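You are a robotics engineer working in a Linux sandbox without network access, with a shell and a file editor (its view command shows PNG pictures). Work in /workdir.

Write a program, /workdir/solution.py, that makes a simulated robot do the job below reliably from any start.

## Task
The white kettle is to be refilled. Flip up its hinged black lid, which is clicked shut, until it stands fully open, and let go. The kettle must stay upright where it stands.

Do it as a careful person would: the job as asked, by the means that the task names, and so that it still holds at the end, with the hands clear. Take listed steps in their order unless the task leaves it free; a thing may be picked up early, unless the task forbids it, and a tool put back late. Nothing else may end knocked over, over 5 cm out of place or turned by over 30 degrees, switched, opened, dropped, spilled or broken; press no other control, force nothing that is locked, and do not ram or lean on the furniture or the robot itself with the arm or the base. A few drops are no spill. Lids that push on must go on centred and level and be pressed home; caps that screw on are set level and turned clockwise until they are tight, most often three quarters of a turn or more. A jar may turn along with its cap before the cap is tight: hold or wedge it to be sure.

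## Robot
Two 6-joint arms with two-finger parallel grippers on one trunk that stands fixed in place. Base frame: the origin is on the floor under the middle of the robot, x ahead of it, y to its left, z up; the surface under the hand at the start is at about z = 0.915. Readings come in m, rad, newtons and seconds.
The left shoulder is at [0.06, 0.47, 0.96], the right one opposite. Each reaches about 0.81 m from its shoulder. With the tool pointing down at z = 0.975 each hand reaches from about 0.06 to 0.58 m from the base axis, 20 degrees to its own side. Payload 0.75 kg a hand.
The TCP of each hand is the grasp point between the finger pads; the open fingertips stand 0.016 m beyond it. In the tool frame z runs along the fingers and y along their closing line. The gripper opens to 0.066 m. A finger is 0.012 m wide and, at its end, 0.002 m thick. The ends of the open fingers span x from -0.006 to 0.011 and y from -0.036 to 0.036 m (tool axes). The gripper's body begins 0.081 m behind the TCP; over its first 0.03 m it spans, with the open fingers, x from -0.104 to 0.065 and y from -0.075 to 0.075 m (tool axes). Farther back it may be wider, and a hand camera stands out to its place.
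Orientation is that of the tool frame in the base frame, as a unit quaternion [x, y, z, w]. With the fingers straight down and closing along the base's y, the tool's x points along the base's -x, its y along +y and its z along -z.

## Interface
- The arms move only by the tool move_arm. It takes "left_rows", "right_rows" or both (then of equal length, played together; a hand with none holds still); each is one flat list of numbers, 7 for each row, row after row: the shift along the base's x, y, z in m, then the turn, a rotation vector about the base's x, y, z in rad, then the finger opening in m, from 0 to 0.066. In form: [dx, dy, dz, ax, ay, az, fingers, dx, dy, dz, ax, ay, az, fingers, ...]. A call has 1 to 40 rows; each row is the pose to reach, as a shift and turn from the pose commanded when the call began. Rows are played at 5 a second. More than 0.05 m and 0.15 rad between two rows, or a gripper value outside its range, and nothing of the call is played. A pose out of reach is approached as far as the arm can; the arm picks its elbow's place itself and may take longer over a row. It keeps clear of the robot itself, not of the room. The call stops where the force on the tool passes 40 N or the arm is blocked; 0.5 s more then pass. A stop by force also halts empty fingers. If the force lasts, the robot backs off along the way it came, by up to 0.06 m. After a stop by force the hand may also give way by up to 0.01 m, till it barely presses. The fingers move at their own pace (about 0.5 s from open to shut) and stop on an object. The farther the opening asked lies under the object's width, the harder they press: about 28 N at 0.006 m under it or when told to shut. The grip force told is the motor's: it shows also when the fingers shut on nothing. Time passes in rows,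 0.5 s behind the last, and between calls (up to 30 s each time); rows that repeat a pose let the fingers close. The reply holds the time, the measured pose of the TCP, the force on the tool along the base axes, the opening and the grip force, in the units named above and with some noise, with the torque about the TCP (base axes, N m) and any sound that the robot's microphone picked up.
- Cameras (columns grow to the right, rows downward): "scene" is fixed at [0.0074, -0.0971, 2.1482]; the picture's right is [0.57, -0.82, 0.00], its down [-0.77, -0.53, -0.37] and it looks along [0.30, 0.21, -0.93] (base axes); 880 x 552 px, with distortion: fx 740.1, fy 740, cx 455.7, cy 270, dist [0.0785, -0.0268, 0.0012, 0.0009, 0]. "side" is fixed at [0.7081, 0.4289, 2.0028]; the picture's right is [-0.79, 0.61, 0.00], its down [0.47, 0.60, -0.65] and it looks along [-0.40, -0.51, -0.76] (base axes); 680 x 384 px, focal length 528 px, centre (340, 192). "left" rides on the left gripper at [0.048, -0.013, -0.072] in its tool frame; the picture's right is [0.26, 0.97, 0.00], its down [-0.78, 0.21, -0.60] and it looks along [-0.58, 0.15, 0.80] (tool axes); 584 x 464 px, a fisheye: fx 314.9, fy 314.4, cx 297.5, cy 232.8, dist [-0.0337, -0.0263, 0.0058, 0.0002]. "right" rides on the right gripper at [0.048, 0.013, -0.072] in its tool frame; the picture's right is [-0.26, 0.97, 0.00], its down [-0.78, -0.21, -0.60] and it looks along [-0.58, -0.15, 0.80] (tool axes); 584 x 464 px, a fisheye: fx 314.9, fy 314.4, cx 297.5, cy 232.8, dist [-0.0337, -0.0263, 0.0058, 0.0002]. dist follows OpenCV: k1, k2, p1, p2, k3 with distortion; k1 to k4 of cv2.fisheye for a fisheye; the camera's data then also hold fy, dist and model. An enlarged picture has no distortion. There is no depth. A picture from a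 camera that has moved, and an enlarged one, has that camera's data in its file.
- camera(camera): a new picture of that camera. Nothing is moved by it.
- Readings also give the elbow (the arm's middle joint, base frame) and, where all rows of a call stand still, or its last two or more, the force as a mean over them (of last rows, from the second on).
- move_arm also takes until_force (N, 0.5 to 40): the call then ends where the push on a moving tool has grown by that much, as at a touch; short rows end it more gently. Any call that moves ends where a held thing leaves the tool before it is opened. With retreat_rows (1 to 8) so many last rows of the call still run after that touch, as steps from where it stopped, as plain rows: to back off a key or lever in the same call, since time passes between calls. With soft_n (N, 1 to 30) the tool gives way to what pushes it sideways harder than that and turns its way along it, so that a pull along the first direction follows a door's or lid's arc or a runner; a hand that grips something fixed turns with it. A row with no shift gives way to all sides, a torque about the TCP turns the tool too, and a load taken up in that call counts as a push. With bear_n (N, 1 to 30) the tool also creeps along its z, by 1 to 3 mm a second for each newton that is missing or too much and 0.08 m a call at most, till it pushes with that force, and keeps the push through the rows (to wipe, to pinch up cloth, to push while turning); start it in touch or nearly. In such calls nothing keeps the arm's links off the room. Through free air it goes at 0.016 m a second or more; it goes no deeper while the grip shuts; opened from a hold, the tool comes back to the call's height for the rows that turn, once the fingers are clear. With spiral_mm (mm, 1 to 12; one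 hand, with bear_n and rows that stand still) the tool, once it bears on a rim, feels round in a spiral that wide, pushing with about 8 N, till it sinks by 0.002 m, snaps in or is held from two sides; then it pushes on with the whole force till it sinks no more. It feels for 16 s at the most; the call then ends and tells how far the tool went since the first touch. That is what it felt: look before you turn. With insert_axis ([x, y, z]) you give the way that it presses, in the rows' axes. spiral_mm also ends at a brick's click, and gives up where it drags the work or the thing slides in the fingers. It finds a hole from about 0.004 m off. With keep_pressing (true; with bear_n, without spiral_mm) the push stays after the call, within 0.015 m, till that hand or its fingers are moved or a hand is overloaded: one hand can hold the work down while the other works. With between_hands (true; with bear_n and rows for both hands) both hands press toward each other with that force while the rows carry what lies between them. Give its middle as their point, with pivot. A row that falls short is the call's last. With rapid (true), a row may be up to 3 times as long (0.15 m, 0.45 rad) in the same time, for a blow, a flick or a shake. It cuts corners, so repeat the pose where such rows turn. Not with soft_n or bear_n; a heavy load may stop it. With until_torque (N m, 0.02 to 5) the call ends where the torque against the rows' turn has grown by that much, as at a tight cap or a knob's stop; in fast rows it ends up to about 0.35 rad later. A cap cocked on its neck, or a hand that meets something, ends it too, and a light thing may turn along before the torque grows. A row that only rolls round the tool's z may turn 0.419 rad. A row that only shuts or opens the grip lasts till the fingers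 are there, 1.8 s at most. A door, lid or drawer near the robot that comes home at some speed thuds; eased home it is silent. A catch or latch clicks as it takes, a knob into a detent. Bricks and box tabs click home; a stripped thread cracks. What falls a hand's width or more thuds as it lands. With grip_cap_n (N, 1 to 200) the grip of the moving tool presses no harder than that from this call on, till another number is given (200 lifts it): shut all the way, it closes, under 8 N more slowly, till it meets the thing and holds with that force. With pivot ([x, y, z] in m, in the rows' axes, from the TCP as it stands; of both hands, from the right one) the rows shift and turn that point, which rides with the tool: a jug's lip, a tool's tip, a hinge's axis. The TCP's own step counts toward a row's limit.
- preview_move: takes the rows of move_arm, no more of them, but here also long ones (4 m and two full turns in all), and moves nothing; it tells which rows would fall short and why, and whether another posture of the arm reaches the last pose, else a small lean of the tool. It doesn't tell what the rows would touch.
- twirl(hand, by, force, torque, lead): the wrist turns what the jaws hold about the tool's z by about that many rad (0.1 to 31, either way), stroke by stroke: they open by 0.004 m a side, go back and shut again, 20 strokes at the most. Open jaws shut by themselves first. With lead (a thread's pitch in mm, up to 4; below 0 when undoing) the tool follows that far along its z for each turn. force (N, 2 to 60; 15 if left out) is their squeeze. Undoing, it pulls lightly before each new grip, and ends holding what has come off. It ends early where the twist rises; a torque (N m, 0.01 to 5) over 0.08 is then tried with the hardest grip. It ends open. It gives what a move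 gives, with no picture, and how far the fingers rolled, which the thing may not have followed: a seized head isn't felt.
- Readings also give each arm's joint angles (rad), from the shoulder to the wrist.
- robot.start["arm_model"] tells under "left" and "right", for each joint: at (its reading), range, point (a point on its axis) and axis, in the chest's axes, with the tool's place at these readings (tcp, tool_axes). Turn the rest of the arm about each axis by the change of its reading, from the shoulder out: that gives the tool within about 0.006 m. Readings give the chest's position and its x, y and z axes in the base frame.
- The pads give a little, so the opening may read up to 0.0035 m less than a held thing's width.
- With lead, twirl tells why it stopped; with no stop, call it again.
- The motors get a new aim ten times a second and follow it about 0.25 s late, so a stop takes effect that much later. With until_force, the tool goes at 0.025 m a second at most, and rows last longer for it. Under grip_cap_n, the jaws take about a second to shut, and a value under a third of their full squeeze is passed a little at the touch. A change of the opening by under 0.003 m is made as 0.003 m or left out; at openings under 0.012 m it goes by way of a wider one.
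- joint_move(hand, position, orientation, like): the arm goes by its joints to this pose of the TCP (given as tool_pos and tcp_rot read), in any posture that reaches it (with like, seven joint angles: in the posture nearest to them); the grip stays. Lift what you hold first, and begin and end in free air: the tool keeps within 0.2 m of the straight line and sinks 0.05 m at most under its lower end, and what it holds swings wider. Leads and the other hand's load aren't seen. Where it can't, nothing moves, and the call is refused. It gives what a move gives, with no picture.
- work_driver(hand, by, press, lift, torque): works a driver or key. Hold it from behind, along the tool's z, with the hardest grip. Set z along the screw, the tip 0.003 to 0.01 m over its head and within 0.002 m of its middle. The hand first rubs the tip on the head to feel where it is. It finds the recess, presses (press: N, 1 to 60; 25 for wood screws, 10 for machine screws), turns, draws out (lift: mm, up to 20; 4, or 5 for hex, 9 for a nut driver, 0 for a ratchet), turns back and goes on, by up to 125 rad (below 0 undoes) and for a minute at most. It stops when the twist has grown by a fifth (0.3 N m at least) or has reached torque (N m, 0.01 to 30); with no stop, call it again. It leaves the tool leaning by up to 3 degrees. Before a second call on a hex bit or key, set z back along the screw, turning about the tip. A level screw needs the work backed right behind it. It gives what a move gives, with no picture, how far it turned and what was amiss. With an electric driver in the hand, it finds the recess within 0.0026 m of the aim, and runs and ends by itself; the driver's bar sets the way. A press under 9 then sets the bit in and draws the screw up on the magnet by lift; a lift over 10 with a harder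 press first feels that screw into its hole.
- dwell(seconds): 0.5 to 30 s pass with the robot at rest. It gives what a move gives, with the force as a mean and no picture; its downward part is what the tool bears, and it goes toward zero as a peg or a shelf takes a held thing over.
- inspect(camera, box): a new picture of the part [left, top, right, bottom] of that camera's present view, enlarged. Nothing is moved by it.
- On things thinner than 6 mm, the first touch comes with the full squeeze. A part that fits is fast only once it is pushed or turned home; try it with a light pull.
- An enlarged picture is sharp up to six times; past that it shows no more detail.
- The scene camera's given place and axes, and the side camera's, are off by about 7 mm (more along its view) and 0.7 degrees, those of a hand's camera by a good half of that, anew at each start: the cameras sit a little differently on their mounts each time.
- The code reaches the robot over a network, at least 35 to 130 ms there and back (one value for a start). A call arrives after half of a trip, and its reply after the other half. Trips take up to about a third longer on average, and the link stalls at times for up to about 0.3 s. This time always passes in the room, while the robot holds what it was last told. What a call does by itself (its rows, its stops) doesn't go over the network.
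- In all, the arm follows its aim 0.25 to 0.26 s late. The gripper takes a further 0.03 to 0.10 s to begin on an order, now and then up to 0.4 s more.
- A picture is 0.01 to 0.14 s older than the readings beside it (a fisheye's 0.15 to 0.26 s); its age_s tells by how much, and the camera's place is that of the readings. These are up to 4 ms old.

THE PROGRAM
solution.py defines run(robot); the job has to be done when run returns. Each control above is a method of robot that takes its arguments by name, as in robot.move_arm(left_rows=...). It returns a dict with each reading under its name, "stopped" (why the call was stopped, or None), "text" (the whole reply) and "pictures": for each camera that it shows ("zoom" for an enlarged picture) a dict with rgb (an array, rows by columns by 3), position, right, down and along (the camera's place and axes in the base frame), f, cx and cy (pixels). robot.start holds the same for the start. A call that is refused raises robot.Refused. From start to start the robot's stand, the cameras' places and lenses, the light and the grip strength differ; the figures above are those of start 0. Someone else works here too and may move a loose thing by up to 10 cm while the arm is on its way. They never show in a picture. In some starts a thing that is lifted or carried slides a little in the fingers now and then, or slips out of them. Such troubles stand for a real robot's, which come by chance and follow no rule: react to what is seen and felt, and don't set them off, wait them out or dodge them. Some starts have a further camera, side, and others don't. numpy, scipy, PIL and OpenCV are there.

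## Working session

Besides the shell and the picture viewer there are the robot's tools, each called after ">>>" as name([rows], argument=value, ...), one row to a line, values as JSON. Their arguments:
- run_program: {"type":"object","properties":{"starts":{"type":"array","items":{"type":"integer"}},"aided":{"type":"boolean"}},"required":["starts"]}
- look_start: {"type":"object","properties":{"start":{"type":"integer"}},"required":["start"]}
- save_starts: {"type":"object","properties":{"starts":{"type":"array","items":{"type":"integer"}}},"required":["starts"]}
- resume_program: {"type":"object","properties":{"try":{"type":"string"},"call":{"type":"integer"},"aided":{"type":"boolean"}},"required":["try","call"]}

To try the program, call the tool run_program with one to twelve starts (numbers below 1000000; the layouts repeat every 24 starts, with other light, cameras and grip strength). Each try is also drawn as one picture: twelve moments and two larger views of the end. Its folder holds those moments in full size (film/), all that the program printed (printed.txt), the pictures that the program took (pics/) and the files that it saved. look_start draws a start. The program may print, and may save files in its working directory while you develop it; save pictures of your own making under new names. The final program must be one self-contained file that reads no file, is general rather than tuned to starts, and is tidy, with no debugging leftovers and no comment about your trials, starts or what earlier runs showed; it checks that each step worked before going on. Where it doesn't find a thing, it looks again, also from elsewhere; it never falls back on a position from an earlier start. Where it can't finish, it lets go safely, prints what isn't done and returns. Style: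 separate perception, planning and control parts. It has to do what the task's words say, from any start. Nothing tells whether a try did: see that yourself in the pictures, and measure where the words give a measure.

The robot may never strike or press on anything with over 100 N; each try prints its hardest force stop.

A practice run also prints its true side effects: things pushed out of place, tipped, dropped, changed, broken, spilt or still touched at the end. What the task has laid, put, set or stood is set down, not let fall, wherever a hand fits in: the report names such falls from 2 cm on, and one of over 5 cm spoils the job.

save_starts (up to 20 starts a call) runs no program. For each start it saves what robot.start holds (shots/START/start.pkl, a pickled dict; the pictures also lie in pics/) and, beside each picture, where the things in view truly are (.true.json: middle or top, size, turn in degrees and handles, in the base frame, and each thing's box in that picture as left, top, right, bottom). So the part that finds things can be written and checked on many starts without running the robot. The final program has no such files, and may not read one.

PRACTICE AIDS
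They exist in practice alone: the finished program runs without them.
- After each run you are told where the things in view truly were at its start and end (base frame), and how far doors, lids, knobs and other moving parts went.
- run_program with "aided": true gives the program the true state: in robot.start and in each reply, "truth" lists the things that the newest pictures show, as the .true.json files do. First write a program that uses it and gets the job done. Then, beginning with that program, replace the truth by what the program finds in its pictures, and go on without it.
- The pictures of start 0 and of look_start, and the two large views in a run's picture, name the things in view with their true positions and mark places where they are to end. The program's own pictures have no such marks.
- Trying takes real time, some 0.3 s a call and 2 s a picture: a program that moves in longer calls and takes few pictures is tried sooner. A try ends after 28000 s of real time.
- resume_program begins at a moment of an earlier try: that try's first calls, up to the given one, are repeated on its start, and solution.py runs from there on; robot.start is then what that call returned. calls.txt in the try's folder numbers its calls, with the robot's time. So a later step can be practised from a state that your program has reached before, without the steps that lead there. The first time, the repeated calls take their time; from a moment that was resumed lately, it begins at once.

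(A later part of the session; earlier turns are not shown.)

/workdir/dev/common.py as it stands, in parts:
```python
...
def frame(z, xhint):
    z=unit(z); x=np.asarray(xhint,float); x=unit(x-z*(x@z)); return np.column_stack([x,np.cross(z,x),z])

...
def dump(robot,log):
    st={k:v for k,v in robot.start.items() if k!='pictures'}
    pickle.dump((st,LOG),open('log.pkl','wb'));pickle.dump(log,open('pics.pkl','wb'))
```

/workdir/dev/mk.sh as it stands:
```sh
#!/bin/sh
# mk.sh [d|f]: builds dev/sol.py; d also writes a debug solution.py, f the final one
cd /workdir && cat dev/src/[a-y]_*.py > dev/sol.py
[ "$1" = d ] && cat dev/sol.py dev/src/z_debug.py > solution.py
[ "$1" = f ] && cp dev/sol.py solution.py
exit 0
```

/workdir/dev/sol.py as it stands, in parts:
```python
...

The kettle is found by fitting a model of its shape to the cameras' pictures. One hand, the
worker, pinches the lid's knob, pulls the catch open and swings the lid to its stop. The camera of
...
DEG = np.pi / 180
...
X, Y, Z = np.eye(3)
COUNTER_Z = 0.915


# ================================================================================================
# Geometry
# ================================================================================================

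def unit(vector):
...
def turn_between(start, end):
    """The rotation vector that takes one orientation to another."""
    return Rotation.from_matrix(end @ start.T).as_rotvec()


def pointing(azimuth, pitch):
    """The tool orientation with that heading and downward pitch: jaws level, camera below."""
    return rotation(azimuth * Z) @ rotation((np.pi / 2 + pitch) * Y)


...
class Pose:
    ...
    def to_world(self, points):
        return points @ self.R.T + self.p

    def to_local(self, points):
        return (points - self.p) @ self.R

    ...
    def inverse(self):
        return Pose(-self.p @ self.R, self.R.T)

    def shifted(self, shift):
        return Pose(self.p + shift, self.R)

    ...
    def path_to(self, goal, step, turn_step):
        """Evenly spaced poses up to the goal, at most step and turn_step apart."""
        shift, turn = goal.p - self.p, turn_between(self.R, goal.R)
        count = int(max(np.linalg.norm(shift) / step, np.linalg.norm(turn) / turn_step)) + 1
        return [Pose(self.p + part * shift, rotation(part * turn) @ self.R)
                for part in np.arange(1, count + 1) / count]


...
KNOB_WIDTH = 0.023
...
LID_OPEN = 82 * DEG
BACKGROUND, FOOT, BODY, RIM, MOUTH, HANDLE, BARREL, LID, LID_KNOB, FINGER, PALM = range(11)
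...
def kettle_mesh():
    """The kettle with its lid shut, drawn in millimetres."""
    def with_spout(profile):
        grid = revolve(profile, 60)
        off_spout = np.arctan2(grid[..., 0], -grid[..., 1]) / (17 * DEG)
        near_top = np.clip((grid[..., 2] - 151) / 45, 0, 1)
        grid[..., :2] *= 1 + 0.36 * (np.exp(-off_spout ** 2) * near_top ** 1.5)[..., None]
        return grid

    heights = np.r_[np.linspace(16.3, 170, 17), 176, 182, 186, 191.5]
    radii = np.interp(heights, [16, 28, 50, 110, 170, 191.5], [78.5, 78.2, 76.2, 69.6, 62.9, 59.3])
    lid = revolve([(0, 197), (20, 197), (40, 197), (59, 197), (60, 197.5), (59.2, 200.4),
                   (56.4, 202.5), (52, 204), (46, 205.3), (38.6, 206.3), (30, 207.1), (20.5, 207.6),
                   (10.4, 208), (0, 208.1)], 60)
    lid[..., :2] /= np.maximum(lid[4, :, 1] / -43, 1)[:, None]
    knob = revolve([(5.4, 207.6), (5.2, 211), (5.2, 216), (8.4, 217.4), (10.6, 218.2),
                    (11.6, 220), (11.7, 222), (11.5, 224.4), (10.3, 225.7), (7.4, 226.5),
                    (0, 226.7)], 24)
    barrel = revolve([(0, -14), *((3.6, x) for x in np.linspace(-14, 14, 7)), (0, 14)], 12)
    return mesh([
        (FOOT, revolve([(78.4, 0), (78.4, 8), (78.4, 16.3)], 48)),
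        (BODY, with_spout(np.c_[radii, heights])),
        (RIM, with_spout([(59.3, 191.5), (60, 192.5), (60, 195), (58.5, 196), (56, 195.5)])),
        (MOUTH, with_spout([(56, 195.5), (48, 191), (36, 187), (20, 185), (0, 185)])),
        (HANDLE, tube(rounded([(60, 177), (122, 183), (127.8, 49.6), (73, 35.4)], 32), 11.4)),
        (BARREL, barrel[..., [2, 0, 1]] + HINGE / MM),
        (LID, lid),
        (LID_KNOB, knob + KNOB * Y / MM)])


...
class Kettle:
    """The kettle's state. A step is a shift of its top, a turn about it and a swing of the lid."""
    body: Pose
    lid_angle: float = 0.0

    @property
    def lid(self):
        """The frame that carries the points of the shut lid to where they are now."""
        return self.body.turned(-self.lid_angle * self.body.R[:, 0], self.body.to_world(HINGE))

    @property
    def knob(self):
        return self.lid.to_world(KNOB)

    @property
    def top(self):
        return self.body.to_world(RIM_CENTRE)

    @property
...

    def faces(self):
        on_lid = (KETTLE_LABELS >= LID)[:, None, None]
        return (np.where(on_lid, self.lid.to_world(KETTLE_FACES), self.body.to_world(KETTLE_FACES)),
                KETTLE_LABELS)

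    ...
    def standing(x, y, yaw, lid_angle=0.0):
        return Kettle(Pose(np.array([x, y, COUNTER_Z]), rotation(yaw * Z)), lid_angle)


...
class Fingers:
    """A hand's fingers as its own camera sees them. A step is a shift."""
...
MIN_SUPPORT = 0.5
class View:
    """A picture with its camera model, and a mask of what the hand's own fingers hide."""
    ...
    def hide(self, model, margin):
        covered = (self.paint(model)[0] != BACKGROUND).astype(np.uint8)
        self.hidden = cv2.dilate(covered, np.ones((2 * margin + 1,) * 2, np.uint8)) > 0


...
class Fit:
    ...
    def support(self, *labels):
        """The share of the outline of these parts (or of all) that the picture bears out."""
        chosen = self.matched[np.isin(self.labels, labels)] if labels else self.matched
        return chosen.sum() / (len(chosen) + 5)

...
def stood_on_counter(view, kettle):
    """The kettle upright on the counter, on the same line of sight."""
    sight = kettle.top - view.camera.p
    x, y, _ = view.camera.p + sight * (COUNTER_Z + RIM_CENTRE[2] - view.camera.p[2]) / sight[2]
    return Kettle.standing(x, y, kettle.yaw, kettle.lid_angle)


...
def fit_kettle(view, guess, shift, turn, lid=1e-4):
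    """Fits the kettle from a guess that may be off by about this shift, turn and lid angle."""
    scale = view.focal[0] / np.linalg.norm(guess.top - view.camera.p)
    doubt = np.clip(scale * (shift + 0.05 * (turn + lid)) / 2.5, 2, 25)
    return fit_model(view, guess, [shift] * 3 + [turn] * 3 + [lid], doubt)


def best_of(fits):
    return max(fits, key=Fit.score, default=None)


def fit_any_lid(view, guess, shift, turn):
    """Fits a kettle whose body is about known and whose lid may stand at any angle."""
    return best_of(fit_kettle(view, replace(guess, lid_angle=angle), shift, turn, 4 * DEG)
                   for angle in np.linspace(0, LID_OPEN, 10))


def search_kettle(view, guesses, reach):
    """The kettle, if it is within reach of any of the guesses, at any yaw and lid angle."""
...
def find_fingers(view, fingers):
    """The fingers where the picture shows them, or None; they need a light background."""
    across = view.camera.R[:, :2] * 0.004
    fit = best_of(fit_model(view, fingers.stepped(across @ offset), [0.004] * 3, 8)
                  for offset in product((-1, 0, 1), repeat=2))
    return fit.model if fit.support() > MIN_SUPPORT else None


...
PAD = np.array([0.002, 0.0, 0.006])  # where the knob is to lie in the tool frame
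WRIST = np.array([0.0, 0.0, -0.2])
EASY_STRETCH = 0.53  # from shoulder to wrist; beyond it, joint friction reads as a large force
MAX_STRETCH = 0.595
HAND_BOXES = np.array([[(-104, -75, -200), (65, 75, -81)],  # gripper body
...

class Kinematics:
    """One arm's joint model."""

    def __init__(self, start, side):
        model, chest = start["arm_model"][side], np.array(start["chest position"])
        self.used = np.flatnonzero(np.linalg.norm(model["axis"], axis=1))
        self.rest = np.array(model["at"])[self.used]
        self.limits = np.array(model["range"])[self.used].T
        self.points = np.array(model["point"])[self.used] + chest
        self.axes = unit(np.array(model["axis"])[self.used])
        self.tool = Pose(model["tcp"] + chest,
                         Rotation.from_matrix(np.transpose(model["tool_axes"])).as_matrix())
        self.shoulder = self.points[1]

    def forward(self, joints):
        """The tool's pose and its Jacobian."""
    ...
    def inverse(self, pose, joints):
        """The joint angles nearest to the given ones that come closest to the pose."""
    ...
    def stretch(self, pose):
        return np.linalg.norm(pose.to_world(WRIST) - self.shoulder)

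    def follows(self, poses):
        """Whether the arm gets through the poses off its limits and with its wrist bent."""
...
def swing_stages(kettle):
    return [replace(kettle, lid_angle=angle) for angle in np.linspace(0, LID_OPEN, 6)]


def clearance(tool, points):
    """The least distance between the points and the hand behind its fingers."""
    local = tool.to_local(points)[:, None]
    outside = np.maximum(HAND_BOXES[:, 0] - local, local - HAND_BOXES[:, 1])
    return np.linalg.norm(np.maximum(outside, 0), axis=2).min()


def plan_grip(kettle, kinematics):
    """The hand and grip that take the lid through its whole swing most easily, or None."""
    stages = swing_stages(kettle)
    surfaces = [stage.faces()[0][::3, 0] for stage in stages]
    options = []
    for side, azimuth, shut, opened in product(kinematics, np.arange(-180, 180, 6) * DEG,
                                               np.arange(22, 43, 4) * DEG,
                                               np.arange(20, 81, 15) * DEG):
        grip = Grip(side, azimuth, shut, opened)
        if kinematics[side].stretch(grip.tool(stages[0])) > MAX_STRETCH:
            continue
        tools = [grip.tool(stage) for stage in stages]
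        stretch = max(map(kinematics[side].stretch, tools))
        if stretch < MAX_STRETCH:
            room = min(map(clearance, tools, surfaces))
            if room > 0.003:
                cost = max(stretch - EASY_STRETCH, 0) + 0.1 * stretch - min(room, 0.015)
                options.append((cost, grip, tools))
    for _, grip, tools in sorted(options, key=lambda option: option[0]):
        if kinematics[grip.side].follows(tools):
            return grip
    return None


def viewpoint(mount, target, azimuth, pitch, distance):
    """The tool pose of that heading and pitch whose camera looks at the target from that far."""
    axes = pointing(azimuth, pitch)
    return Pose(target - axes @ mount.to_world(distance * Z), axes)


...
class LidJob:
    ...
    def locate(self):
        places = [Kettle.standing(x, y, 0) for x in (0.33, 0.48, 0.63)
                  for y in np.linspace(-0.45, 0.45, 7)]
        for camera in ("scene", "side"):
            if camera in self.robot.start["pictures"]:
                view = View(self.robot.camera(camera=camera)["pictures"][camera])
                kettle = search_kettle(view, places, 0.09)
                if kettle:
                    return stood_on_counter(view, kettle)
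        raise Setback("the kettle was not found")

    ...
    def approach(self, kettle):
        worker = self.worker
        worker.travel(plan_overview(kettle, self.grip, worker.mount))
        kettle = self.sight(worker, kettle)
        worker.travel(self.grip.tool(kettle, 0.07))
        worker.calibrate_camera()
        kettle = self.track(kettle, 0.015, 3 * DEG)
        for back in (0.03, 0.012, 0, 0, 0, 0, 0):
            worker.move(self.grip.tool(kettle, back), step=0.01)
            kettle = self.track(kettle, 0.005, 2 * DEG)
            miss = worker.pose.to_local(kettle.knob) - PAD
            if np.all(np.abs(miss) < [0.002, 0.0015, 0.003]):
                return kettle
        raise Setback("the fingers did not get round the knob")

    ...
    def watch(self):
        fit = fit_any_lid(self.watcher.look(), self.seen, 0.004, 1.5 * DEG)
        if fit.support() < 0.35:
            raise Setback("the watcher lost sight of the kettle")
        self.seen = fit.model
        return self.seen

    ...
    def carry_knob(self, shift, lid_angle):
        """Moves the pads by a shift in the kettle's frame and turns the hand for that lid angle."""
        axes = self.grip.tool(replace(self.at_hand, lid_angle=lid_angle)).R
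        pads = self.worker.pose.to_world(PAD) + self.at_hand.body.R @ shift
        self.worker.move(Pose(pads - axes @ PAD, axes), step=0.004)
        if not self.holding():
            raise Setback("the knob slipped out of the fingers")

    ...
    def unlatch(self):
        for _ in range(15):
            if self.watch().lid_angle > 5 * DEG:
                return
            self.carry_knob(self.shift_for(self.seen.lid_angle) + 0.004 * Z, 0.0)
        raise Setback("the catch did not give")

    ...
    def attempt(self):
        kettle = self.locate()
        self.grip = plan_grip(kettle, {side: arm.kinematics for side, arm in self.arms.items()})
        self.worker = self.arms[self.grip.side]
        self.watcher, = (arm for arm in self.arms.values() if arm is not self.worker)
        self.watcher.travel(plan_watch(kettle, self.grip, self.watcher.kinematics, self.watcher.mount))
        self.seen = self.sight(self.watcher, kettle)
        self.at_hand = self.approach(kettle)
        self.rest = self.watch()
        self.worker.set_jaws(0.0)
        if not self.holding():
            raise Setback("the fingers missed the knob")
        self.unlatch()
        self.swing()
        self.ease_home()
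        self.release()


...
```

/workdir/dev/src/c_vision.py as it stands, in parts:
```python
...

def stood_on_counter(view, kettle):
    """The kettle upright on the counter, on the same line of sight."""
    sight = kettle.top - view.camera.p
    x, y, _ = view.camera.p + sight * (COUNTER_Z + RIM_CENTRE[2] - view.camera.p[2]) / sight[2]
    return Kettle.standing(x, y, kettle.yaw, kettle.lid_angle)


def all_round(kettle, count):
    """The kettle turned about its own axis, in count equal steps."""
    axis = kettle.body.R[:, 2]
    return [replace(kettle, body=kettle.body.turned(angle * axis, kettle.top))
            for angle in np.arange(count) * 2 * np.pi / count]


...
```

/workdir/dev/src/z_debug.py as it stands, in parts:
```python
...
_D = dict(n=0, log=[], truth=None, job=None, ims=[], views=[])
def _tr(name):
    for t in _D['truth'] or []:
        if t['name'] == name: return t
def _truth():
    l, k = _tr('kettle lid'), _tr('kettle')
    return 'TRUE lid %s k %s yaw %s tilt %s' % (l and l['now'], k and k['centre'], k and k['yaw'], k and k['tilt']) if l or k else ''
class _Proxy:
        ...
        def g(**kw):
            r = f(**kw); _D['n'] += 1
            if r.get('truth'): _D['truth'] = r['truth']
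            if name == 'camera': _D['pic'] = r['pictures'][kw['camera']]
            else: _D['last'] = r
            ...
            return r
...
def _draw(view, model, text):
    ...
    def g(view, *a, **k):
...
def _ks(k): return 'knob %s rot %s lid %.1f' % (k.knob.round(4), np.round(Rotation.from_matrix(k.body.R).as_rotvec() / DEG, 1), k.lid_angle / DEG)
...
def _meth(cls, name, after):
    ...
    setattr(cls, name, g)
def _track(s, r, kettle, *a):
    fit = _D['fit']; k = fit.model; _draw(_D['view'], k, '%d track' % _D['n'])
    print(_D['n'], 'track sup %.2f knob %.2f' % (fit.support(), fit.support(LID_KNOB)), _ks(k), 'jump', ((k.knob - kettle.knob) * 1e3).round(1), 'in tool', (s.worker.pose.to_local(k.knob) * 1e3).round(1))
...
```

```bash
cd /workdir; cp -r dev/src dev/src_v1; python3 - <<'E'
import re
def sub(f,a,b):
    s=open(f).read(); assert s.count(a)==1,(f,a); open(f,'w').write(s.replace(a,b))
sub('dev/src/a_head.py','''COUNTER_Z = 0.915

''','''COUNTER_Z = 0.915


class Setback(Exception):
    """A step did not work."""

''')
sub('dev/src/b_models.py','''[(0, 197), (20, 197), (40, 197), (59, 197), (60, 197.5), (59.2, 200.4),
                   (56.4, 202.5), (52, 204), (46, 205.3), (38.6, 206.3), (30, 207.1), (20.5, 207.6),
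                   (10.4, 208), (0, 208.1)], 60)
    lid[..., :2] /= np.maximum(lid[4, :, 1] / -43, 1)[:, None]''','''[(0, 190), (20, 190), (40, 190), (54, 190), (55, 196.5), (60, 197), (59.2, 200),
                   (56.4, 202), (52, 203.5), (46, 204.8), (38.6, 205.8), (30, 206.6), (20.5, 207.1),
                   (10.4, 207.5), (0, 207.6)], 60)
    lid[..., :2] /= np.maximum(lid[5, :, 1] / -43, 1)[:, None]''')
sub('dev/src/b_models.py','''    def faces(self):
        on_lid''','''    @property
    def tilt(self):
        return np.arccos(min(self.body.R[2, 2], 1))

    def faces(self):
        on_lid''')
s=open('dev/src/d_plan.py').read()
s=s[:s.index('def viewpoint(')]+'''def best_viewpoint(kinematics, target, pitch, distances, cost):
    """Of the tool poses of that pitch whose camera looks at the target, the cheapest in reach."""
    options = []
    for azimuth, distance in product(np.arange(-120, 121, 5) * DEG, distances):
        axes = pointing(azimuth, pitch)
        tool = Pose(target - axes @ kinematics.mount.to_world(distance * Z), axes)
        if kinematics.stretch(tool) < VIEWING_STRETCH:
            options.append((cost(tool) + 2 * distance, tool))
    for price, tool in sorted(options, key=lambda option: option[0]):
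        if np.isfinite(price) and kinematics.follows([tool]):
            return tool
    raise Setback("no place to look at the kettle from is in reach")


def plan_survey(kinematics):
    """Where a hand's camera sees the middle of the counter from afar."""
    middle = np.array([0.45, 0, COUNTER_Z + 0.1])
    return best_viewpoint(kinematics, middle, 62 * DEG, [0.45], kinematics.stretch)


def plan_overview(kettle, grip, kinematics):
    """Where the worker sees the whole kettle before it closes in."""
    heading = grip.tool(kettle).R[:, 2]
    return best_viewpoint(kinematics, kettle.top - 0.04 * Z, 60 * DEG, [0.31],
                          lambda tool: -tool.R[:, 2] @ heading)


def plan_watch(kettle, grip, kinematics):
    """Where the watcher sees the lid most nearly side on, and is out of the worker's way."""
    worker = np.vstack([grip.tool(stage).to_world(np.outer([0.5, 0.75, 1], WRIST))
                        for stage in swing_stages(kettle)])

    def cost(tool):
        camera = tool @ kinematics.mount
        hand = tool.to_world(np.outer([0, 0.5, 1], WRIST))
        apart = np.linalg.norm(hand[:, None] - worker, axis=2).min()
        off_sight = np.linalg.norm(camera.to_local(worker)[:, :2], axis=1).min()
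        oblique = abs(camera.R[:, 2] @ kettle.body.R[:, 1])
        hampered = max(oblique, 0.4) + 20 * max(0.08 - off_sight, 0) - 0.1 * apart
        return hampered if apart > 0.2 else np.inf

    return best_viewpoint(kinematics, kettle.top - 0.02 * Z, 52 * DEG, [0.31, 0.36, 0.41, 0.46], cost)


'''
open('dev/src/d_plan.py','w').write(s)
sub('dev/src/d_plan.py','''MAX_STRETCH = 0.595''','''VIEWING_STRETCH = 0.555
MAX_STRETCH = 0.595''')
sub('dev/src/d_plan.py','''    """One arm's joint model."""''','''    """One arm's joint model, and its camera's pose in the tool frame."""''')
sub('dev/src/d_plan.py','''        self.shoulder = self.points[1]
''','''        self.shoulder = self.points[1]
        self.mount = tool_pose(start, side).inverse() @ View(start["pictures"][side]).camera
''')
sub('dev/src/d_plan.py','''class Kinematics:''','''def tool_pose(readings, side):
    return Pose(np.array(readings[f"{side}_tool_pos"]),
                Rotation.from_quat(readings[f"{side}_tcp_rot"]).as_matrix())


class Kinematics:''')
sub('dev/src/d_plan.py','''most easily, or None."""''','''most easily."""''')
sub('dev/src/d_plan.py','''            return grip
    return None''','''            return grip
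    raise Setback("the lid is out of reach")''')
E
cat > dev/src/e_control.py <<'E'
# ================================================================================================
# Control
# ================================================================================================

JAWS_OPEN = 0.066
GRIP_FORCE = 20  # N
MAX_ROWS = 36


class Arm:
    """One arm with its camera. Its moves allow for the sag and friction of the soft joints."""

    def __init__(self, robot, side):
        self.robot, self.side = robot, side
        self.kinematics = Kinematics(robot.start, side)
        self.read(robot.start)
        self.home = self.command = self.pose
        self.opening = JAWS_OPEN
        self.full_slack = np.full(6, 0.004)  # how far a joint's aim has to lead before it moves
        self.slack = np.zeros(6)  # how much of that is taken up, and which way
        self.camera_error = None

    def read(self, reply):
        self.pose = tool_pose(reply, self.side)
        self.joints = np.array(reply[f"{self.side}_joint angles"])[self.kinematics.used]
        self.width = reply[f"{self.side}_grip_width"]

    def play(self, commands, **options):
        """Sends tool poses as they are. Returns whether all of them were played."""
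        for first in range(0, len(commands), MAX_ROWS):
            batch = commands[first:first + MAX_ROWS]
            rows = [[*(pose.p - self.command.p), *turn_between(self.command.R, pose.R), self.opening]
                    for pose in batch]
            reply = self.robot.move_arm(**{f"{self.side}_rows": np.ravel(rows).tolist()}, **options)
            self.read(reply)
            self.command = self.pose if reply["stopped"] else batch[-1]
            if reply["stopped"]:
                return False
        return True

    def lead(self):
        """How far each joint's aim is ahead of the joint."""
        joints = self.kinematics.inverse(self.pose, self.joints)
        return self.kinematics.inverse(self.command, joints) - joints

    def measure_slack(self):
        """Draws the hand back and returns it, so that each joint shows its lead both ways."""
        stroke = np.array([0.03, -0.08, 0.05, 0.05, -0.05, 0.05])
        aim, leads = self.kinematics.inverse(self.command, self.joints), []
        for joints in (aim + stroke, aim):
            path = self.command.path_to(self.kinematics.forward(joints)[0], 0.008, 0.02)
            if not self.play(path + path[-1:]):
                return
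            leads.append(self.lead())
        self.full_slack = np.maximum(0.4 * (leads[0] - leads[1]) * np.sign(stroke), 0)
        self.slack = -self.full_slack * np.sign(stroke)

    def move(self, goal, step):
        """Goes straight to the goal, leading each joint by its slack in the way it has to turn."""
        joints = self.kinematics.inverse(self.pose, self.joints)
        sag = self.lead() - self.slack
        commands = []
        for pose in self.pose.path_to(goal, step, 0.08):
            before, joints = joints, self.kinematics.inverse(pose, joints)
            self.slack = np.clip(self.slack + 8 * (joints - before), -self.full_slack, self.full_slack)
            commands += [self.kinematics.forward(joints + sag + self.slack)[0]]
        return self.play(commands + commands[-1:])

    def travel(self, goal):
        """A move through free air that has to arrive."""
        for _ in range(3):
            if self.move(goal, 0.025) and np.linalg.norm(self.pose.p - goal.p) < 0.025:
                return
        raise Setback(f"the {self.side} hand was held up on its way")

    def set_jaws(self, opening):
        self.opening = opening
        self.play([self.command] * 6, grip_cap_n=GRIP_FORCE)

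    def look(self):
        """A new picture from the hand's camera, with the fingers masked."""
        picture = self.robot.camera(camera=self.side)["pictures"][self.side]
        known = self.camera_error is not None
        view = View(picture, self.pose.R @ self.camera_error if known else 0.0)
        view.hide(Fingers(self.pose, self.width), 4 if known else 16)
        return view

    def calibrate_camera(self):
        """Measures how the camera sits on its mount from where it shows the fingers."""
        view = View(self.robot.camera(camera=self.side)["pictures"][self.side])
        fingers = find_fingers(view, Fingers(self.pose, self.width))
        if fingers is None:
            raise Setback(f"the {self.side} camera does not show its fingers clearly")
        self.camera_error = -self.pose.to_local(fingers.tool.p)


E
cat > dev/src/f_job.py <<'E'
# ================================================================================================
# The job
# ================================================================================================

ATTEMPTS = 5
STANDOFF = 0.09
KNOB_TOLERANCE = np.array([0.002, 0.0015, 0.003])  # in the tool frame
UNLATCHED = 5 * DEG
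FULLY_OPEN = LID_OPEN - 3 * DEG
UPRIGHT = 12 * DEG  # a hand's camera may itself be turned by several degrees


def views_of_counter(robot, arms):
    """New pictures from one place after another: the fixed cameras first, then the hands'."""
    for camera in ("scene", "side"):
        if camera in robot.start["pictures"]:
            yield View(robot.camera(camera=camera)["pictures"][camera])
    for arm in arms.values():
        arm.travel(plan_survey(arm.kinematics))
        view = arm.look()
        arm.travel(arm.home)
        yield view


def locate_kettle(robot, arms):
    places = [Kettle.standing(x, y, 0)
              for x, y in product(np.linspace(0.33, 0.63, 3), np.linspace(-0.45, 0.45, 7))]
    for view in views_of_counter(robot, arms):
        kettle = search_kettle(view, places, 0.09)
        if kettle:
            return stood_on_counter(view, kettle)
    raise Setback("the kettle was not found")


def sight_kettle(arm, expected):
    """The kettle as this arm's camera finds it, near where it is expected."""
    kettle = search_kettle(arm.look(), [expected], 0.12)
    if kettle is None:
        raise Setback(f"the {arm.side} camera does not show the kettle where it was")
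    return kettle


class Attempt:
    """One go at the lid.

    The two arms' readings disagree by centimetres, so each has its own estimate of the kettle, and
    only shifts in the kettle's frame pass from the watcher to the worker.
    """

    def __init__(self, arms, kettle):
        self.grip = plan_grip(kettle, {side: arm.kinematics for side, arm in arms.items()})
        self.worker = arms[self.grip.side]
        self.watcher, = (arm for arm in arms.values() if arm is not self.worker)
        self.overview = plan_overview(kettle, self.grip, self.worker.kinematics)
        self.post = plan_watch(kettle, self.grip, self.watcher.kinematics)
        self.at_hand = kettle  # the worker's estimate
        self.seen = kettle  # the watcher's latest estimate
        self.rest = kettle  # the watcher's estimate from before the knob was touched
        self.close_in = False  # whether the worker's fingers are near the lid
        self.trail = []  # the worker's poses since it took hold of the knob

    def carry_out(self):
        try:
            self.watcher.travel(self.post)
            self.seen = sight_kettle(self.watcher, self.seen)
            if self.seen.lid_angle < FULLY_OPEN:
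                self.approach()
                self.take_knob()
                self.unlatch()
                self.swing()
                self.let_go()
            self.confirm()
        finally:
            self.withdraw()

    def track(self, shift, turn):
        """Renews the worker's estimate, which may be off by this shift and turn."""
        fit = refit_kettle(self.worker.look(), self.at_hand, shift, turn)
        if fit.support() < MIN_SUPPORT:
            raise Setback("the worker lost sight of the lid")
        self.at_hand = fit.model

    def watch(self):
        """Renews the watcher's estimate."""
        for shift, turn in ((0.004, 1.5 * DEG), (0.015, 5 * DEG)):
            fit = fit_any_lid(self.watcher.look(), self.seen, shift, turn)
            if fit.support() > MIN_SUPPORT - 0.1:
                self.seen = fit.model
                return
        raise Setback("the watcher lost sight of the kettle")

    def approach(self):
        """Brings the open fingers round the knob, with a new look after each move."""
        worker = self.worker
        worker.travel(self.overview)
        worker.measure_slack()
        self.at_hand = sight_kettle(worker, self.at_hand)
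        worker.travel(self.grip.tool(self.at_hand, STANDOFF))
        worker.calibrate_camera()
        self.track(0.015, 3 * DEG)
        self.close_in = True
        for back in (0.045, 0.015, 0, 0, 0, 0, 0):
            worker.move(self.grip.tool(self.at_hand, back), 0.01)
            self.track(0.005, 2 * DEG)
            if np.all(np.abs(worker.pose.to_local(self.at_hand.knob) - PAD) < KNOB_TOLERANCE):
                return
        raise Setback("the fingers did not get round the knob")

    def holding(self):
        return abs(self.worker.width - KNOB_WIDTH) < 0.005

    def take_knob(self):
        self.watch()
        self.rest = self.seen
        self.worker.set_jaws(0.0)
        if not self.holding():
            raise Setback("the fingers missed the knob")

    def steer(self, lid_angle, lift=0.0):
        """Takes the knob to where it is at that lid angle if the kettle stands as it did at rest."""
        goal = replace(self.rest, lid_angle=lid_angle)
        shift = self.at_hand.body.R @ ((goal.knob - self.seen.knob) @ goal.body.R + lift * Z)
        axes = self.grip.tool(replace(self.at_hand, lid_angle=lid_angle)).R
        pads = self.worker.pose.to_world(PAD) + shift
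        self.trail.append(self.worker.pose)
        self.worker.move(Pose(pads - axes @ PAD, axes), 0.004)
        if not self.holding():
            raise Setback("the knob slipped out of the fingers")
        self.watch()
        stance = Kettle(self.rest.body.inverse() @ self.seen.body)
        if stance.tilt > 4 * DEG or stance.body.p[2] > 0.008:
            raise Setback("the kettle came up with its lid")
        if np.linalg.norm(stance.body.p) > 0.02:
            raise Setback("the kettle began to slide")

    def unlatch(self):
        for _ in range(12):
            if self.seen.lid_angle > UNLATCHED:
                return
            self.steer(self.seen.lid_angle, lift=0.004)
        raise Setback("the catch did not give")

    def swing(self):
        for _ in range(16):
            to_go = LID_OPEN - self.seen.lid_angle
            if to_go < 1.5 * DEG:
                return
            self.steer(self.seen.lid_angle + min(10 * DEG, 0.7 * to_go + 1 * DEG, to_go))
        if self.seen.lid_angle < FULLY_OPEN:
            raise Setback("the lid did not come all the way up")

    def let_go(self):
        """Opens the jaws and draws the fingers straight back from the knob."""
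        self.worker.set_jaws(0.045)
        self.worker.move(self.worker.pose.shifted(-STANDOFF * self.worker.pose.R[:, 2]), 0.01)
        self.close_in = False
        self.worker.set_jaws(JAWS_OPEN)

    def confirm(self):
        self.watch()
        if self.seen.lid_angle < FULLY_OPEN:
            raise Setback("the lid did not stay fully open")
        if self.seen.tilt > UPRIGHT:
            raise Setback("the kettle does not stand upright")

    def withdraw(self):
        """Lowers the lid if it is still held, lets go, and takes both hands home."""
        if self.close_in:
            for pose in reversed(self.trail if self.holding() else []):
                self.worker.move(pose, 0.004)
            self.let_go()
        if np.linalg.norm(self.worker.pose.p - self.worker.home.p) > 0.05:
            self.worker.travel(self.overview)
            self.worker.travel(self.worker.home)
        self.watcher.travel(self.watcher.home)


def run(robot):
    arms = {side: Arm(robot, side) for side in ("left", "right")}
    for _ in range(ATTEMPTS):
        try:
            Attempt(arms, locate_kettle(robot, arms)).carry_out()
        except (Setback, robot.Refused) as setback:
            print(f"Setback: {setback}.")
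        else:
            print("Done: the lid stands fully open, the kettle is upright and the hands are clear.")
            return
    print("Not done: the kettle's lid could not be left standing fully open.")
E
python3 - <<'E'
def sub(f,a,b):
    s=open(f).read(); assert s.count(a)==1,(f,a); open(f,'w').write(s.replace(a,b))
sub('/workdir/dev/src/c_vision.py','''def fit_any_lid(''','''def refit_kettle(view, guess, shift, turn):
    """Fits the kettle from a close view, in which a small shift moves the outline far."""
    across = view.camera.R[:, :2] * 0.7 * shift
    bodies = (guess.body.shifted(across @ offset) for offset in product((-1, 0, 1), repeat=2))
    return best_of(fit_kettle(view, replace(guess, body=body), shift, turn) for body in bodies)


def fit_any_lid(''')
f='/workdir/dev/src/z_debug.py'
s=open(f).read()
s=s[:s.index('def _track(')]+'''def _track(s, r, *a):
    fit = _D['fit']; k = fit.model; _draw(_D['view'], k, '%d track' % _D['n'])
    print(_D['n'], 'track sup %.2f knob %.2f' % (fit.support(), fit.support(LID_KNOB)), _ks(k), 'in tool', (s.worker.pose.to_local(k.knob) * 1e3).round(1), _truth())
    _D['tracks'].append((_D['pic'], k.body.p, k.body.R, k.lid_angle, s.worker.pose.p, s.worker.pose.R, s.worker.camera_error, s.worker.width))
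def _watch(s, r, *a, **kw):
    fit = _D['fit']; k = fit.model; _draw(_D['view'], k, '%d watch %.1f' % (_D['n'], k.lid_angle / DEG))
    rest = s.rest if s.trail else k; rel = rest.body.inverse() @ k.body
    _D['views'].append((_D['pic'], k.body.p, k.body.R, k.lid_angle, _tr('kettle lid'), _tr('kettle'), s.watcher.pose.p, s.watcher.pose.R))
    print(_D['n'], 'watch sup %.2f lid %.2f' % (fit.support(), fit.support(LID)), 'LID %.1f' % (k.lid_angle / DEG), 'foot', (rel.p * 1e3).round(1), 'rot', np.round(Rotation.from_matrix(rel.R).as_rotvec() / DEG, 1), _truth())
def _move(s, r, goal, *a, **k):
    F = np.array(_D['last'][s.side + '_force'])
    print(_D['n'], '  move', s.side[0], 'err', ((s.pose.p - goal.p) * 1e3).round(1), (turn_between(goal.R, s.pose.R) / DEG).round(1), 'lead', (s.lead() * 1e3).round().astype(int), 'F %.0f' % np.linalg.norm(F), 'w', s.width, 'str %.3f' % s.kinematics.stretch(s.pose), 'CLICK' * ('click' in _D['last']['text'].lower()), 'THUD' * ('thud' in _D['last']['text'].lower()))
def _slack(s, r): print(_D['n'], 'slack', (s.full_slack * 1e3).round().astype(int), 'lead', (s.lead() * 1e3).round().astype(int))
def _init(s, r, *a):
    if hasattr(s, 'post'): print('plan', s.grip.side, np.round(np.array([s.grip.azimuth, s.grip.pitch_shut, s.grip.pitch_open]) / DEG), 'post', s.post.p.round(2), 'overview', s.overview.p.round(2))
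_meth(Attempt, 'track', _track); _meth(Attempt, 'watch', _watch); _meth(Arm, 'move', _move); _meth(Arm, 'measure_slack', _slack); _meth(Attempt, '__init__', _init)
_run = run
_print = print
def print(*a):
    t = ' '.join(map(str, a)); _D['log'].append(t)
    if t.startswith(('Setback', 'Done', 'Not done', 'Traceback', '   STOP')): _print(_D['n'], t)
def run(robot):
    np.set_printoptions(suppress=True, linewidth=250)
    _D['truth'] = robot.start.get('truth'); _D['tracks'] = []
    try: _run(_Proxy(robot))
    except Exception: print(traceback.format_exc())
    pickle.dump(_D['views'], open('views.pkl', 'wb')); pickle.dump(_D['tracks'], open('tracks.pkl', 'wb'))
    open('log.txt', 'w').write('\\n'.join(_D['log']) + '\\n')
'''
open(f,'w').write(s)
E
sh dev/mk.sh d; cat > dev/t_plan.py <<'E'
import pickle,time
from sol import *
np.set_printoptions(suppress=True,linewidth=200)
st=pickle.load(open('/workdir/shots/3/start.pkl','rb'))
K={s:Kinematics(st,s) for s in('left','right')}
def d(w,k): return w.p.round(2),round(np.arctan2(w.R[1,2],w.R[0,2])/DEG),round(float(k.stretch(w)),2)
print([d(plan_survey(k),k) for k in K.values()])
for x,y,yaw in [(.44,.03,0),(.44,-.02,0),(.44,-.07,0),(.44,.13,0),(.44,-.10,0),(.44,-.13,0),(.44,-.17,0),(.36,-.07,0),(.36,-.14,0),(.5,-.02,0),(.5,-.07,0),(.54,-.02,0),(.54,-.07,0),(.5,-.14,0),(.44,-.07,25),(.44,-.07,-25)]:
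  try:
    t=time.time();k=Kettle.standing(x,y,yaw*DEG);g=plan_grip(k,K)
    S=swing_stages(k);T=[g.tool(s) for s in S];o='right' if g.side=='left' else 'left';w=plan_watch(k,g,K[o]);v=plan_overview(k,g,K[g.side])
    print(x,y,yaw,g.side,np.round(np.array([g.azimuth,g.pitch_shut,g.pitch_open])/DEG),'str',np.round([K[g.side].stretch(p) for p in T],3)[::5],'room',np.round([clearance(p,s.faces()[0][:,0])*1e3 for p,s in zip(T,S)]).min(),'watch',*d(w,K[o]),'over',*d(v,K[g.side]),'%.1fs'%(time.time()-t))
  except Setback as e: print(x,y,yaw,e)
E
cd dev; python3 t_plan.py
```

```text
[(array([0.24, 0.25, 1.17]), -60, 0.43), (array([ 0.24, -0.25,  1.17]), 60, 0.43)]
0.44 0.03 0 left [-48.  30.  80.] str [0.501 0.457] room 16.0 watch [ 0.25 -0.06  1.15] 35 0.49 over [0.28 0.16 1.16] -50 0.47 0.9s
0.44 -0.02 0 left [-48.  26.  80.] str [0.522 0.477] room 12.0 watch [ 0.25 -0.11  1.15] 35 0.46 over [0.28 0.11 1.16] -50 0.49 0.7s
0.44 -0.07 0 left [-54.  22.  80.] str [0.545 0.502] room 8.0 watch [ 0.24 -0.15  1.15] 30 0.44 over [0.3  0.08 1.16] -55 0.52 0.6s
0.44 0.13 0 left [-42.  30.  65.] str [0.443 0.382] room 16.0 watch [0.26 0.02 1.15] 40 0.55 over [0.26 0.23 1.16] -40 0.43 1.1s
0.44 -0.1 0 left [-54.  22.  80.] str [0.567 0.518] room 8.0 watch [ 0.24 -0.18  1.15] 30 0.42 over [0.3  0.05 1.16] -55 0.54 0.5s
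0.44 -0.13 0 right [-18.  22.  20.] str [0.504 0.562] room 8.0 watch [0.42 0.18 1.18] -95 0.55 over [ 0.24 -0.08  1.16] -5 0.55 0.4s
0.44 -0.17 0 right [-18.  22.  20.] str [0.474 0.527] room 8.0 watch [0.38 0.18 1.19] -90 0.53 over [ 0.25 -0.1   1.16] -10 0.54 0.5s
0.36 -0.07 0 left [-60.  26.  80.] str [0.52  0.449] room 12.0 watch [ 0.16 -0.15  1.15] 30 0.44 over [0.23 0.09 1.16] -60 0.49 0.9s
0.36 -0.14 0 right [-18.  22.  20.] str [0.47 0.53] room 8.0 watch [0.39 0.17 1.18] -105 0.55 over [ 0.16 -0.09  1.16] -5 0.54 0.7s
0.5 -0.02 0 left [-48.  22.  65.] str [0.542 0.483] room 9.0 watch [ 0.31 -0.11  1.15] 35 0.47 over [0.34 0.11 1.16] -50 0.51 0.5s
0.5 -0.07 0 left [-48.  22.  65.] str [0.577 0.508] room 9.0 watch [ 0.31 -0.16  1.15] 35 0.44 over [0.34 0.06 1.16] -50 0.54 0.4s
0.54 -0.02 0 left [-48.  22.  65.] str [0.566 0.516] room 9.0 watch [ 0.35 -0.11  1.15] 35 0.49 over [0.38 0.11 1.16] -50 0.53 0.4s
0.54 -0.07 0 the lid is out of reach
0.5 -0.14 0 right [-18.  22.  20.] str [0.523 0.578] room 8.0 watch [0.41 0.21 1.19] -85 0.54 over [ 0.3  -0.11  1.16] 0 0.54 0.4s
0.44 -0.07 25 right [-12.  22.  20.] str [0.474 0.521] room 8.0 watch [0.42 0.19 1.16] -95 0.54 over [ 0.24 -0.09  1.16] 15 0.52 0.7s
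0.44 -0.07 -25 left [-30.  22.  50.] str [0.541 0.504] room 10.0 watch [ 0.18 -0.07  1.16] 10 0.52 over [0.3  0.08 1.16] -55 0.52 0.6s
```

```bash
cd /workdir; python3 - <<'E'
f='dev/src/c_vision.py'; s=open(f).read()
a=s.index('def stood_on_counter'); b=s.index('def all_round')
open(f,'w').write(s[:a]+s[b:])
f='dev/src/f_job.py'; s=open(f).read()
s=s.replace("return stood_on_counter(view, kettle)","return Kettle.standing(*kettle.top[:2], kettle.yaw, kettle.lid_angle)")
open(f,'w').write(s)
E
sh dev/mk.sh d; python3 -c "import solution"
```

```text
(no output)
```

>>> run_program(starts=[3,5], aided=true)

```text
start 3: the program ran to its end; ended at 87 s after 57 calls; force stops 0; side effects: none; picture: runs/017_start3/film.png
truly, at the start (base frame, m): kettle lid middle [0.439, -0.067, 1.114], turned to -0.0 degrees (shut 0.0, open 82.0); slice of bread middle [0.371, 0.45, 0.922]; cereal dispenser knob middle [0.551, -0.35, 1.067], turned to -0.0 degrees (shut 0.0, open 360.0); slice of bread middle [0.371, 0.31, 0.922]; toaster cancel button middle [0.525, 0.48, 0.953], slid to -0.0 (shut 0.0, open 0.002); toaster browning dial middle [0.521, 0.42, 0.953], turned to 100.0 degrees (shut 0.0, open 250.0); dispenser tap middle [0.555, -0.7, 1.114], turned to 0.0 degrees (shut 0.0, open 50.0); toaster lever middle [0.631, 0.45, 1.041], slid to -0.0 (shut 0.0, open 0.076); cereal dispenser middle [0.64, -0.35, 1.1], turned -90.0 degrees; toaster middle [0.662, 0.45, 1.01], turned -90.0 degrees; iced tea dispenser middle [0.658, -0.7, 1.079], turned -90.0 degrees; breakfast drawers top drawer middle [0.491, -0.451, 0.754], slid to 0.0 (shut 0.0, open 0.42)
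truly, at the end (base frame, m): kettle lid middle [0.439, -0.019, 1.171], turned to 81.7 degrees (shut 0.0, open 82.0); slice of bread middle [0.371, 0.45, 0.922]; cereal dispenser knob middle [0.551, -0.35, 1.067], turned to -0.0 degrees (shut 0.0, open 360.0); slice of bread middle [0.371, 0.31, 0.922]; toaster cancel button middle [0.525, 0.48, 0.953], slid to -0.0 (shut 0.0, open 0.002); toaster browning dial middle [0.521, 0.42, 0.953], turned to 100.0 degrees (shut 0.0, open 250.0); dispenser tap middle [0.555, -0.7, 1.114], turned to 0.0 degrees (shut 0.0, open 50.0); toaster lever middle [0.631, 0.45, 1.041], slid to -0.0 (shut 0.0, open 0.076); cereal dispenser middle [0.64, -0.35, 1.1], turned -90.0 degrees; toaster middle [0.662, 0.45, 1.01], turned -90.0 degrees; iced tea dispenser middle [0.658, -0.7, 1.079], turned -90.0 degrees; breakfast drawers top drawer middle [0.491, -0.451, 0.754], slid to 0.0 (shut 0.0, open 0.42)
truly, parts that move: kettle lid turns from 0 (shut) to 82 (open) degrees: -0 at the start, -0 to 81.7 on the way, 81.7 at the end; cereal dispenser knob turns from 0 (shut) to 360 (open) degrees: -0 at the start, -0 to -0 on the way, -0 at the end; toaster cancel button slides from 0 (shut) to 2 (open) mm: -0 at the start, -0 to -0 on the way, -0 at the end; toaster browning dial turns from 0 (shut) to 250 (open) degrees: 100 at the start, 100 to 100 on the way, 100 at the end; dispenser tap turns from 0 (shut) to 50 (open) degrees: 0 at the start, 0 to 0 on the way, 0 at the end; toaster lever slides from 0 (shut) to 76 (open) mm: -0 at the start, -0 to -0 on the way, -0 at the end; breakfast drawers top drawer slides from 0 (shut) to 420 (open) mm: 0 at the start, 0 to 0 on the way, 0 at the end; kettle switch turns from 0 (shut) to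 14 (open) degrees: -0 at the start, -0 to -0 on the way, 0 at the end
57 Done: the lid stands fully open, the kettle is upright and the hands are clear.

start 5: the program ran to its end; ended at 318 s after 183 calls; force stops 0; side effects: none; picture: runs/017_start5/film.png
truly, at the start (base frame, m): kettle lid middle [0.439, -0.017, 1.114], turned to -0.0 degrees (shut 0.0, open 82.0); slice of bread middle [0.371, 0.5, 0.922]; slice of bread middle [0.371, 0.36, 0.922]; toaster browning dial middle [0.521, 0.47, 0.953], turned to 100.0 degrees (shut 0.0, open 250.0); toaster cancel button middle [0.525, 0.53, 0.953], slid to -0.0 (shut 0.0, open 0.002); dispenser tap middle [0.555, -0.65, 1.114], turned to 0.0 degrees (shut 0.0, open 50.0); cereal dispenser knob middle [0.551, -0.3, 1.067], turned to -0.0 degrees (shut 0.0, open 360.0); toaster lever middle [0.631, 0.5, 1.041], slid to -0.0 (shut 0.0, open 0.076); toaster middle [0.662, 0.5, 1.01], turned -90.0 degrees; cereal dispenser middle [0.64, -0.3, 1.1], turned -90.0 degrees; iced tea dispenser middle [0.658, -0.65, 1.079], turned -90.0 degrees; dispenser lid middle [0.68, -0.65, 1.258], turned 90.0 degrees
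truly, at the end (base frame, m): kettle lid middle [0.441, -0.042, 1.114], turned to -0.0 degrees (shut 0.0, open 82.0); slice of bread middle [0.371, 0.5, 0.922]; slice of bread middle [0.371, 0.36, 0.922]; toaster browning dial middle [0.521, 0.47, 0.953], turned to 100.0 degrees (shut 0.0, open 250.0); dispenser tap middle [0.555, -0.65, 1.114], turned to 0.0 degrees (shut 0.0, open 50.0); cereal dispenser knob middle [0.551, -0.3, 1.067], turned to -0.0 degrees (shut 0.0, open 360.0); toaster lever middle [0.631, 0.5, 1.041], slid to -0.0 (shut 0.0, open 0.076); toaster middle [0.662, 0.5, 1.01], turned -90.0 degrees; cereal dispenser middle [0.64, -0.3, 1.1], turned -90.0 degrees; iced tea dispenser middle [0.658, -0.65, 1.079], turned -90.0 degrees; dispenser lid middle [0.68, -0.65, 1.258], turned 90.0 degrees
truly, parts that move: kettle lid turns from 0 (shut) to 82 (open) degrees: -0 at the start, -0 to 8.3 on the way, -0 at the end; toaster browning dial turns from 0 (shut) to 250 (open) degrees: 100 at the start, 100 to 100 on the way, 100 at the end; toaster cancel button slides from 0 (shut) to 2 (open) mm: -0 at the start, -0 to -0 on the way, -0 at the end; dispenser tap turns from 0 (shut) to 50 (open) degrees: 0 at the start, 0 to 0 on the way, 0 at the end; cereal dispenser knob turns from 0 (shut) to 360 (open) degrees: -0 at the start, -0 to -0 on the way, -0 at the end; toaster lever slides from 0 (shut) to 76 (open) mm: -0 at the start, -0 to -0 on the way, -0 at the end; kettle switch turns from 0 (shut) to 14 (open) degrees: -0 at the start, -0 to -0 on the way, 0 at the end
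57 Setback: the kettle came up with its lid.
117 Setback: the catch did not give.
139 Setback: the worker lost sight of the lid.
161 Setback: the worker lost sight of the lid.
183 Setback: the worker lost sight of the lid.
183 Not done: the kettle's lid could not be left standing fully open.
```

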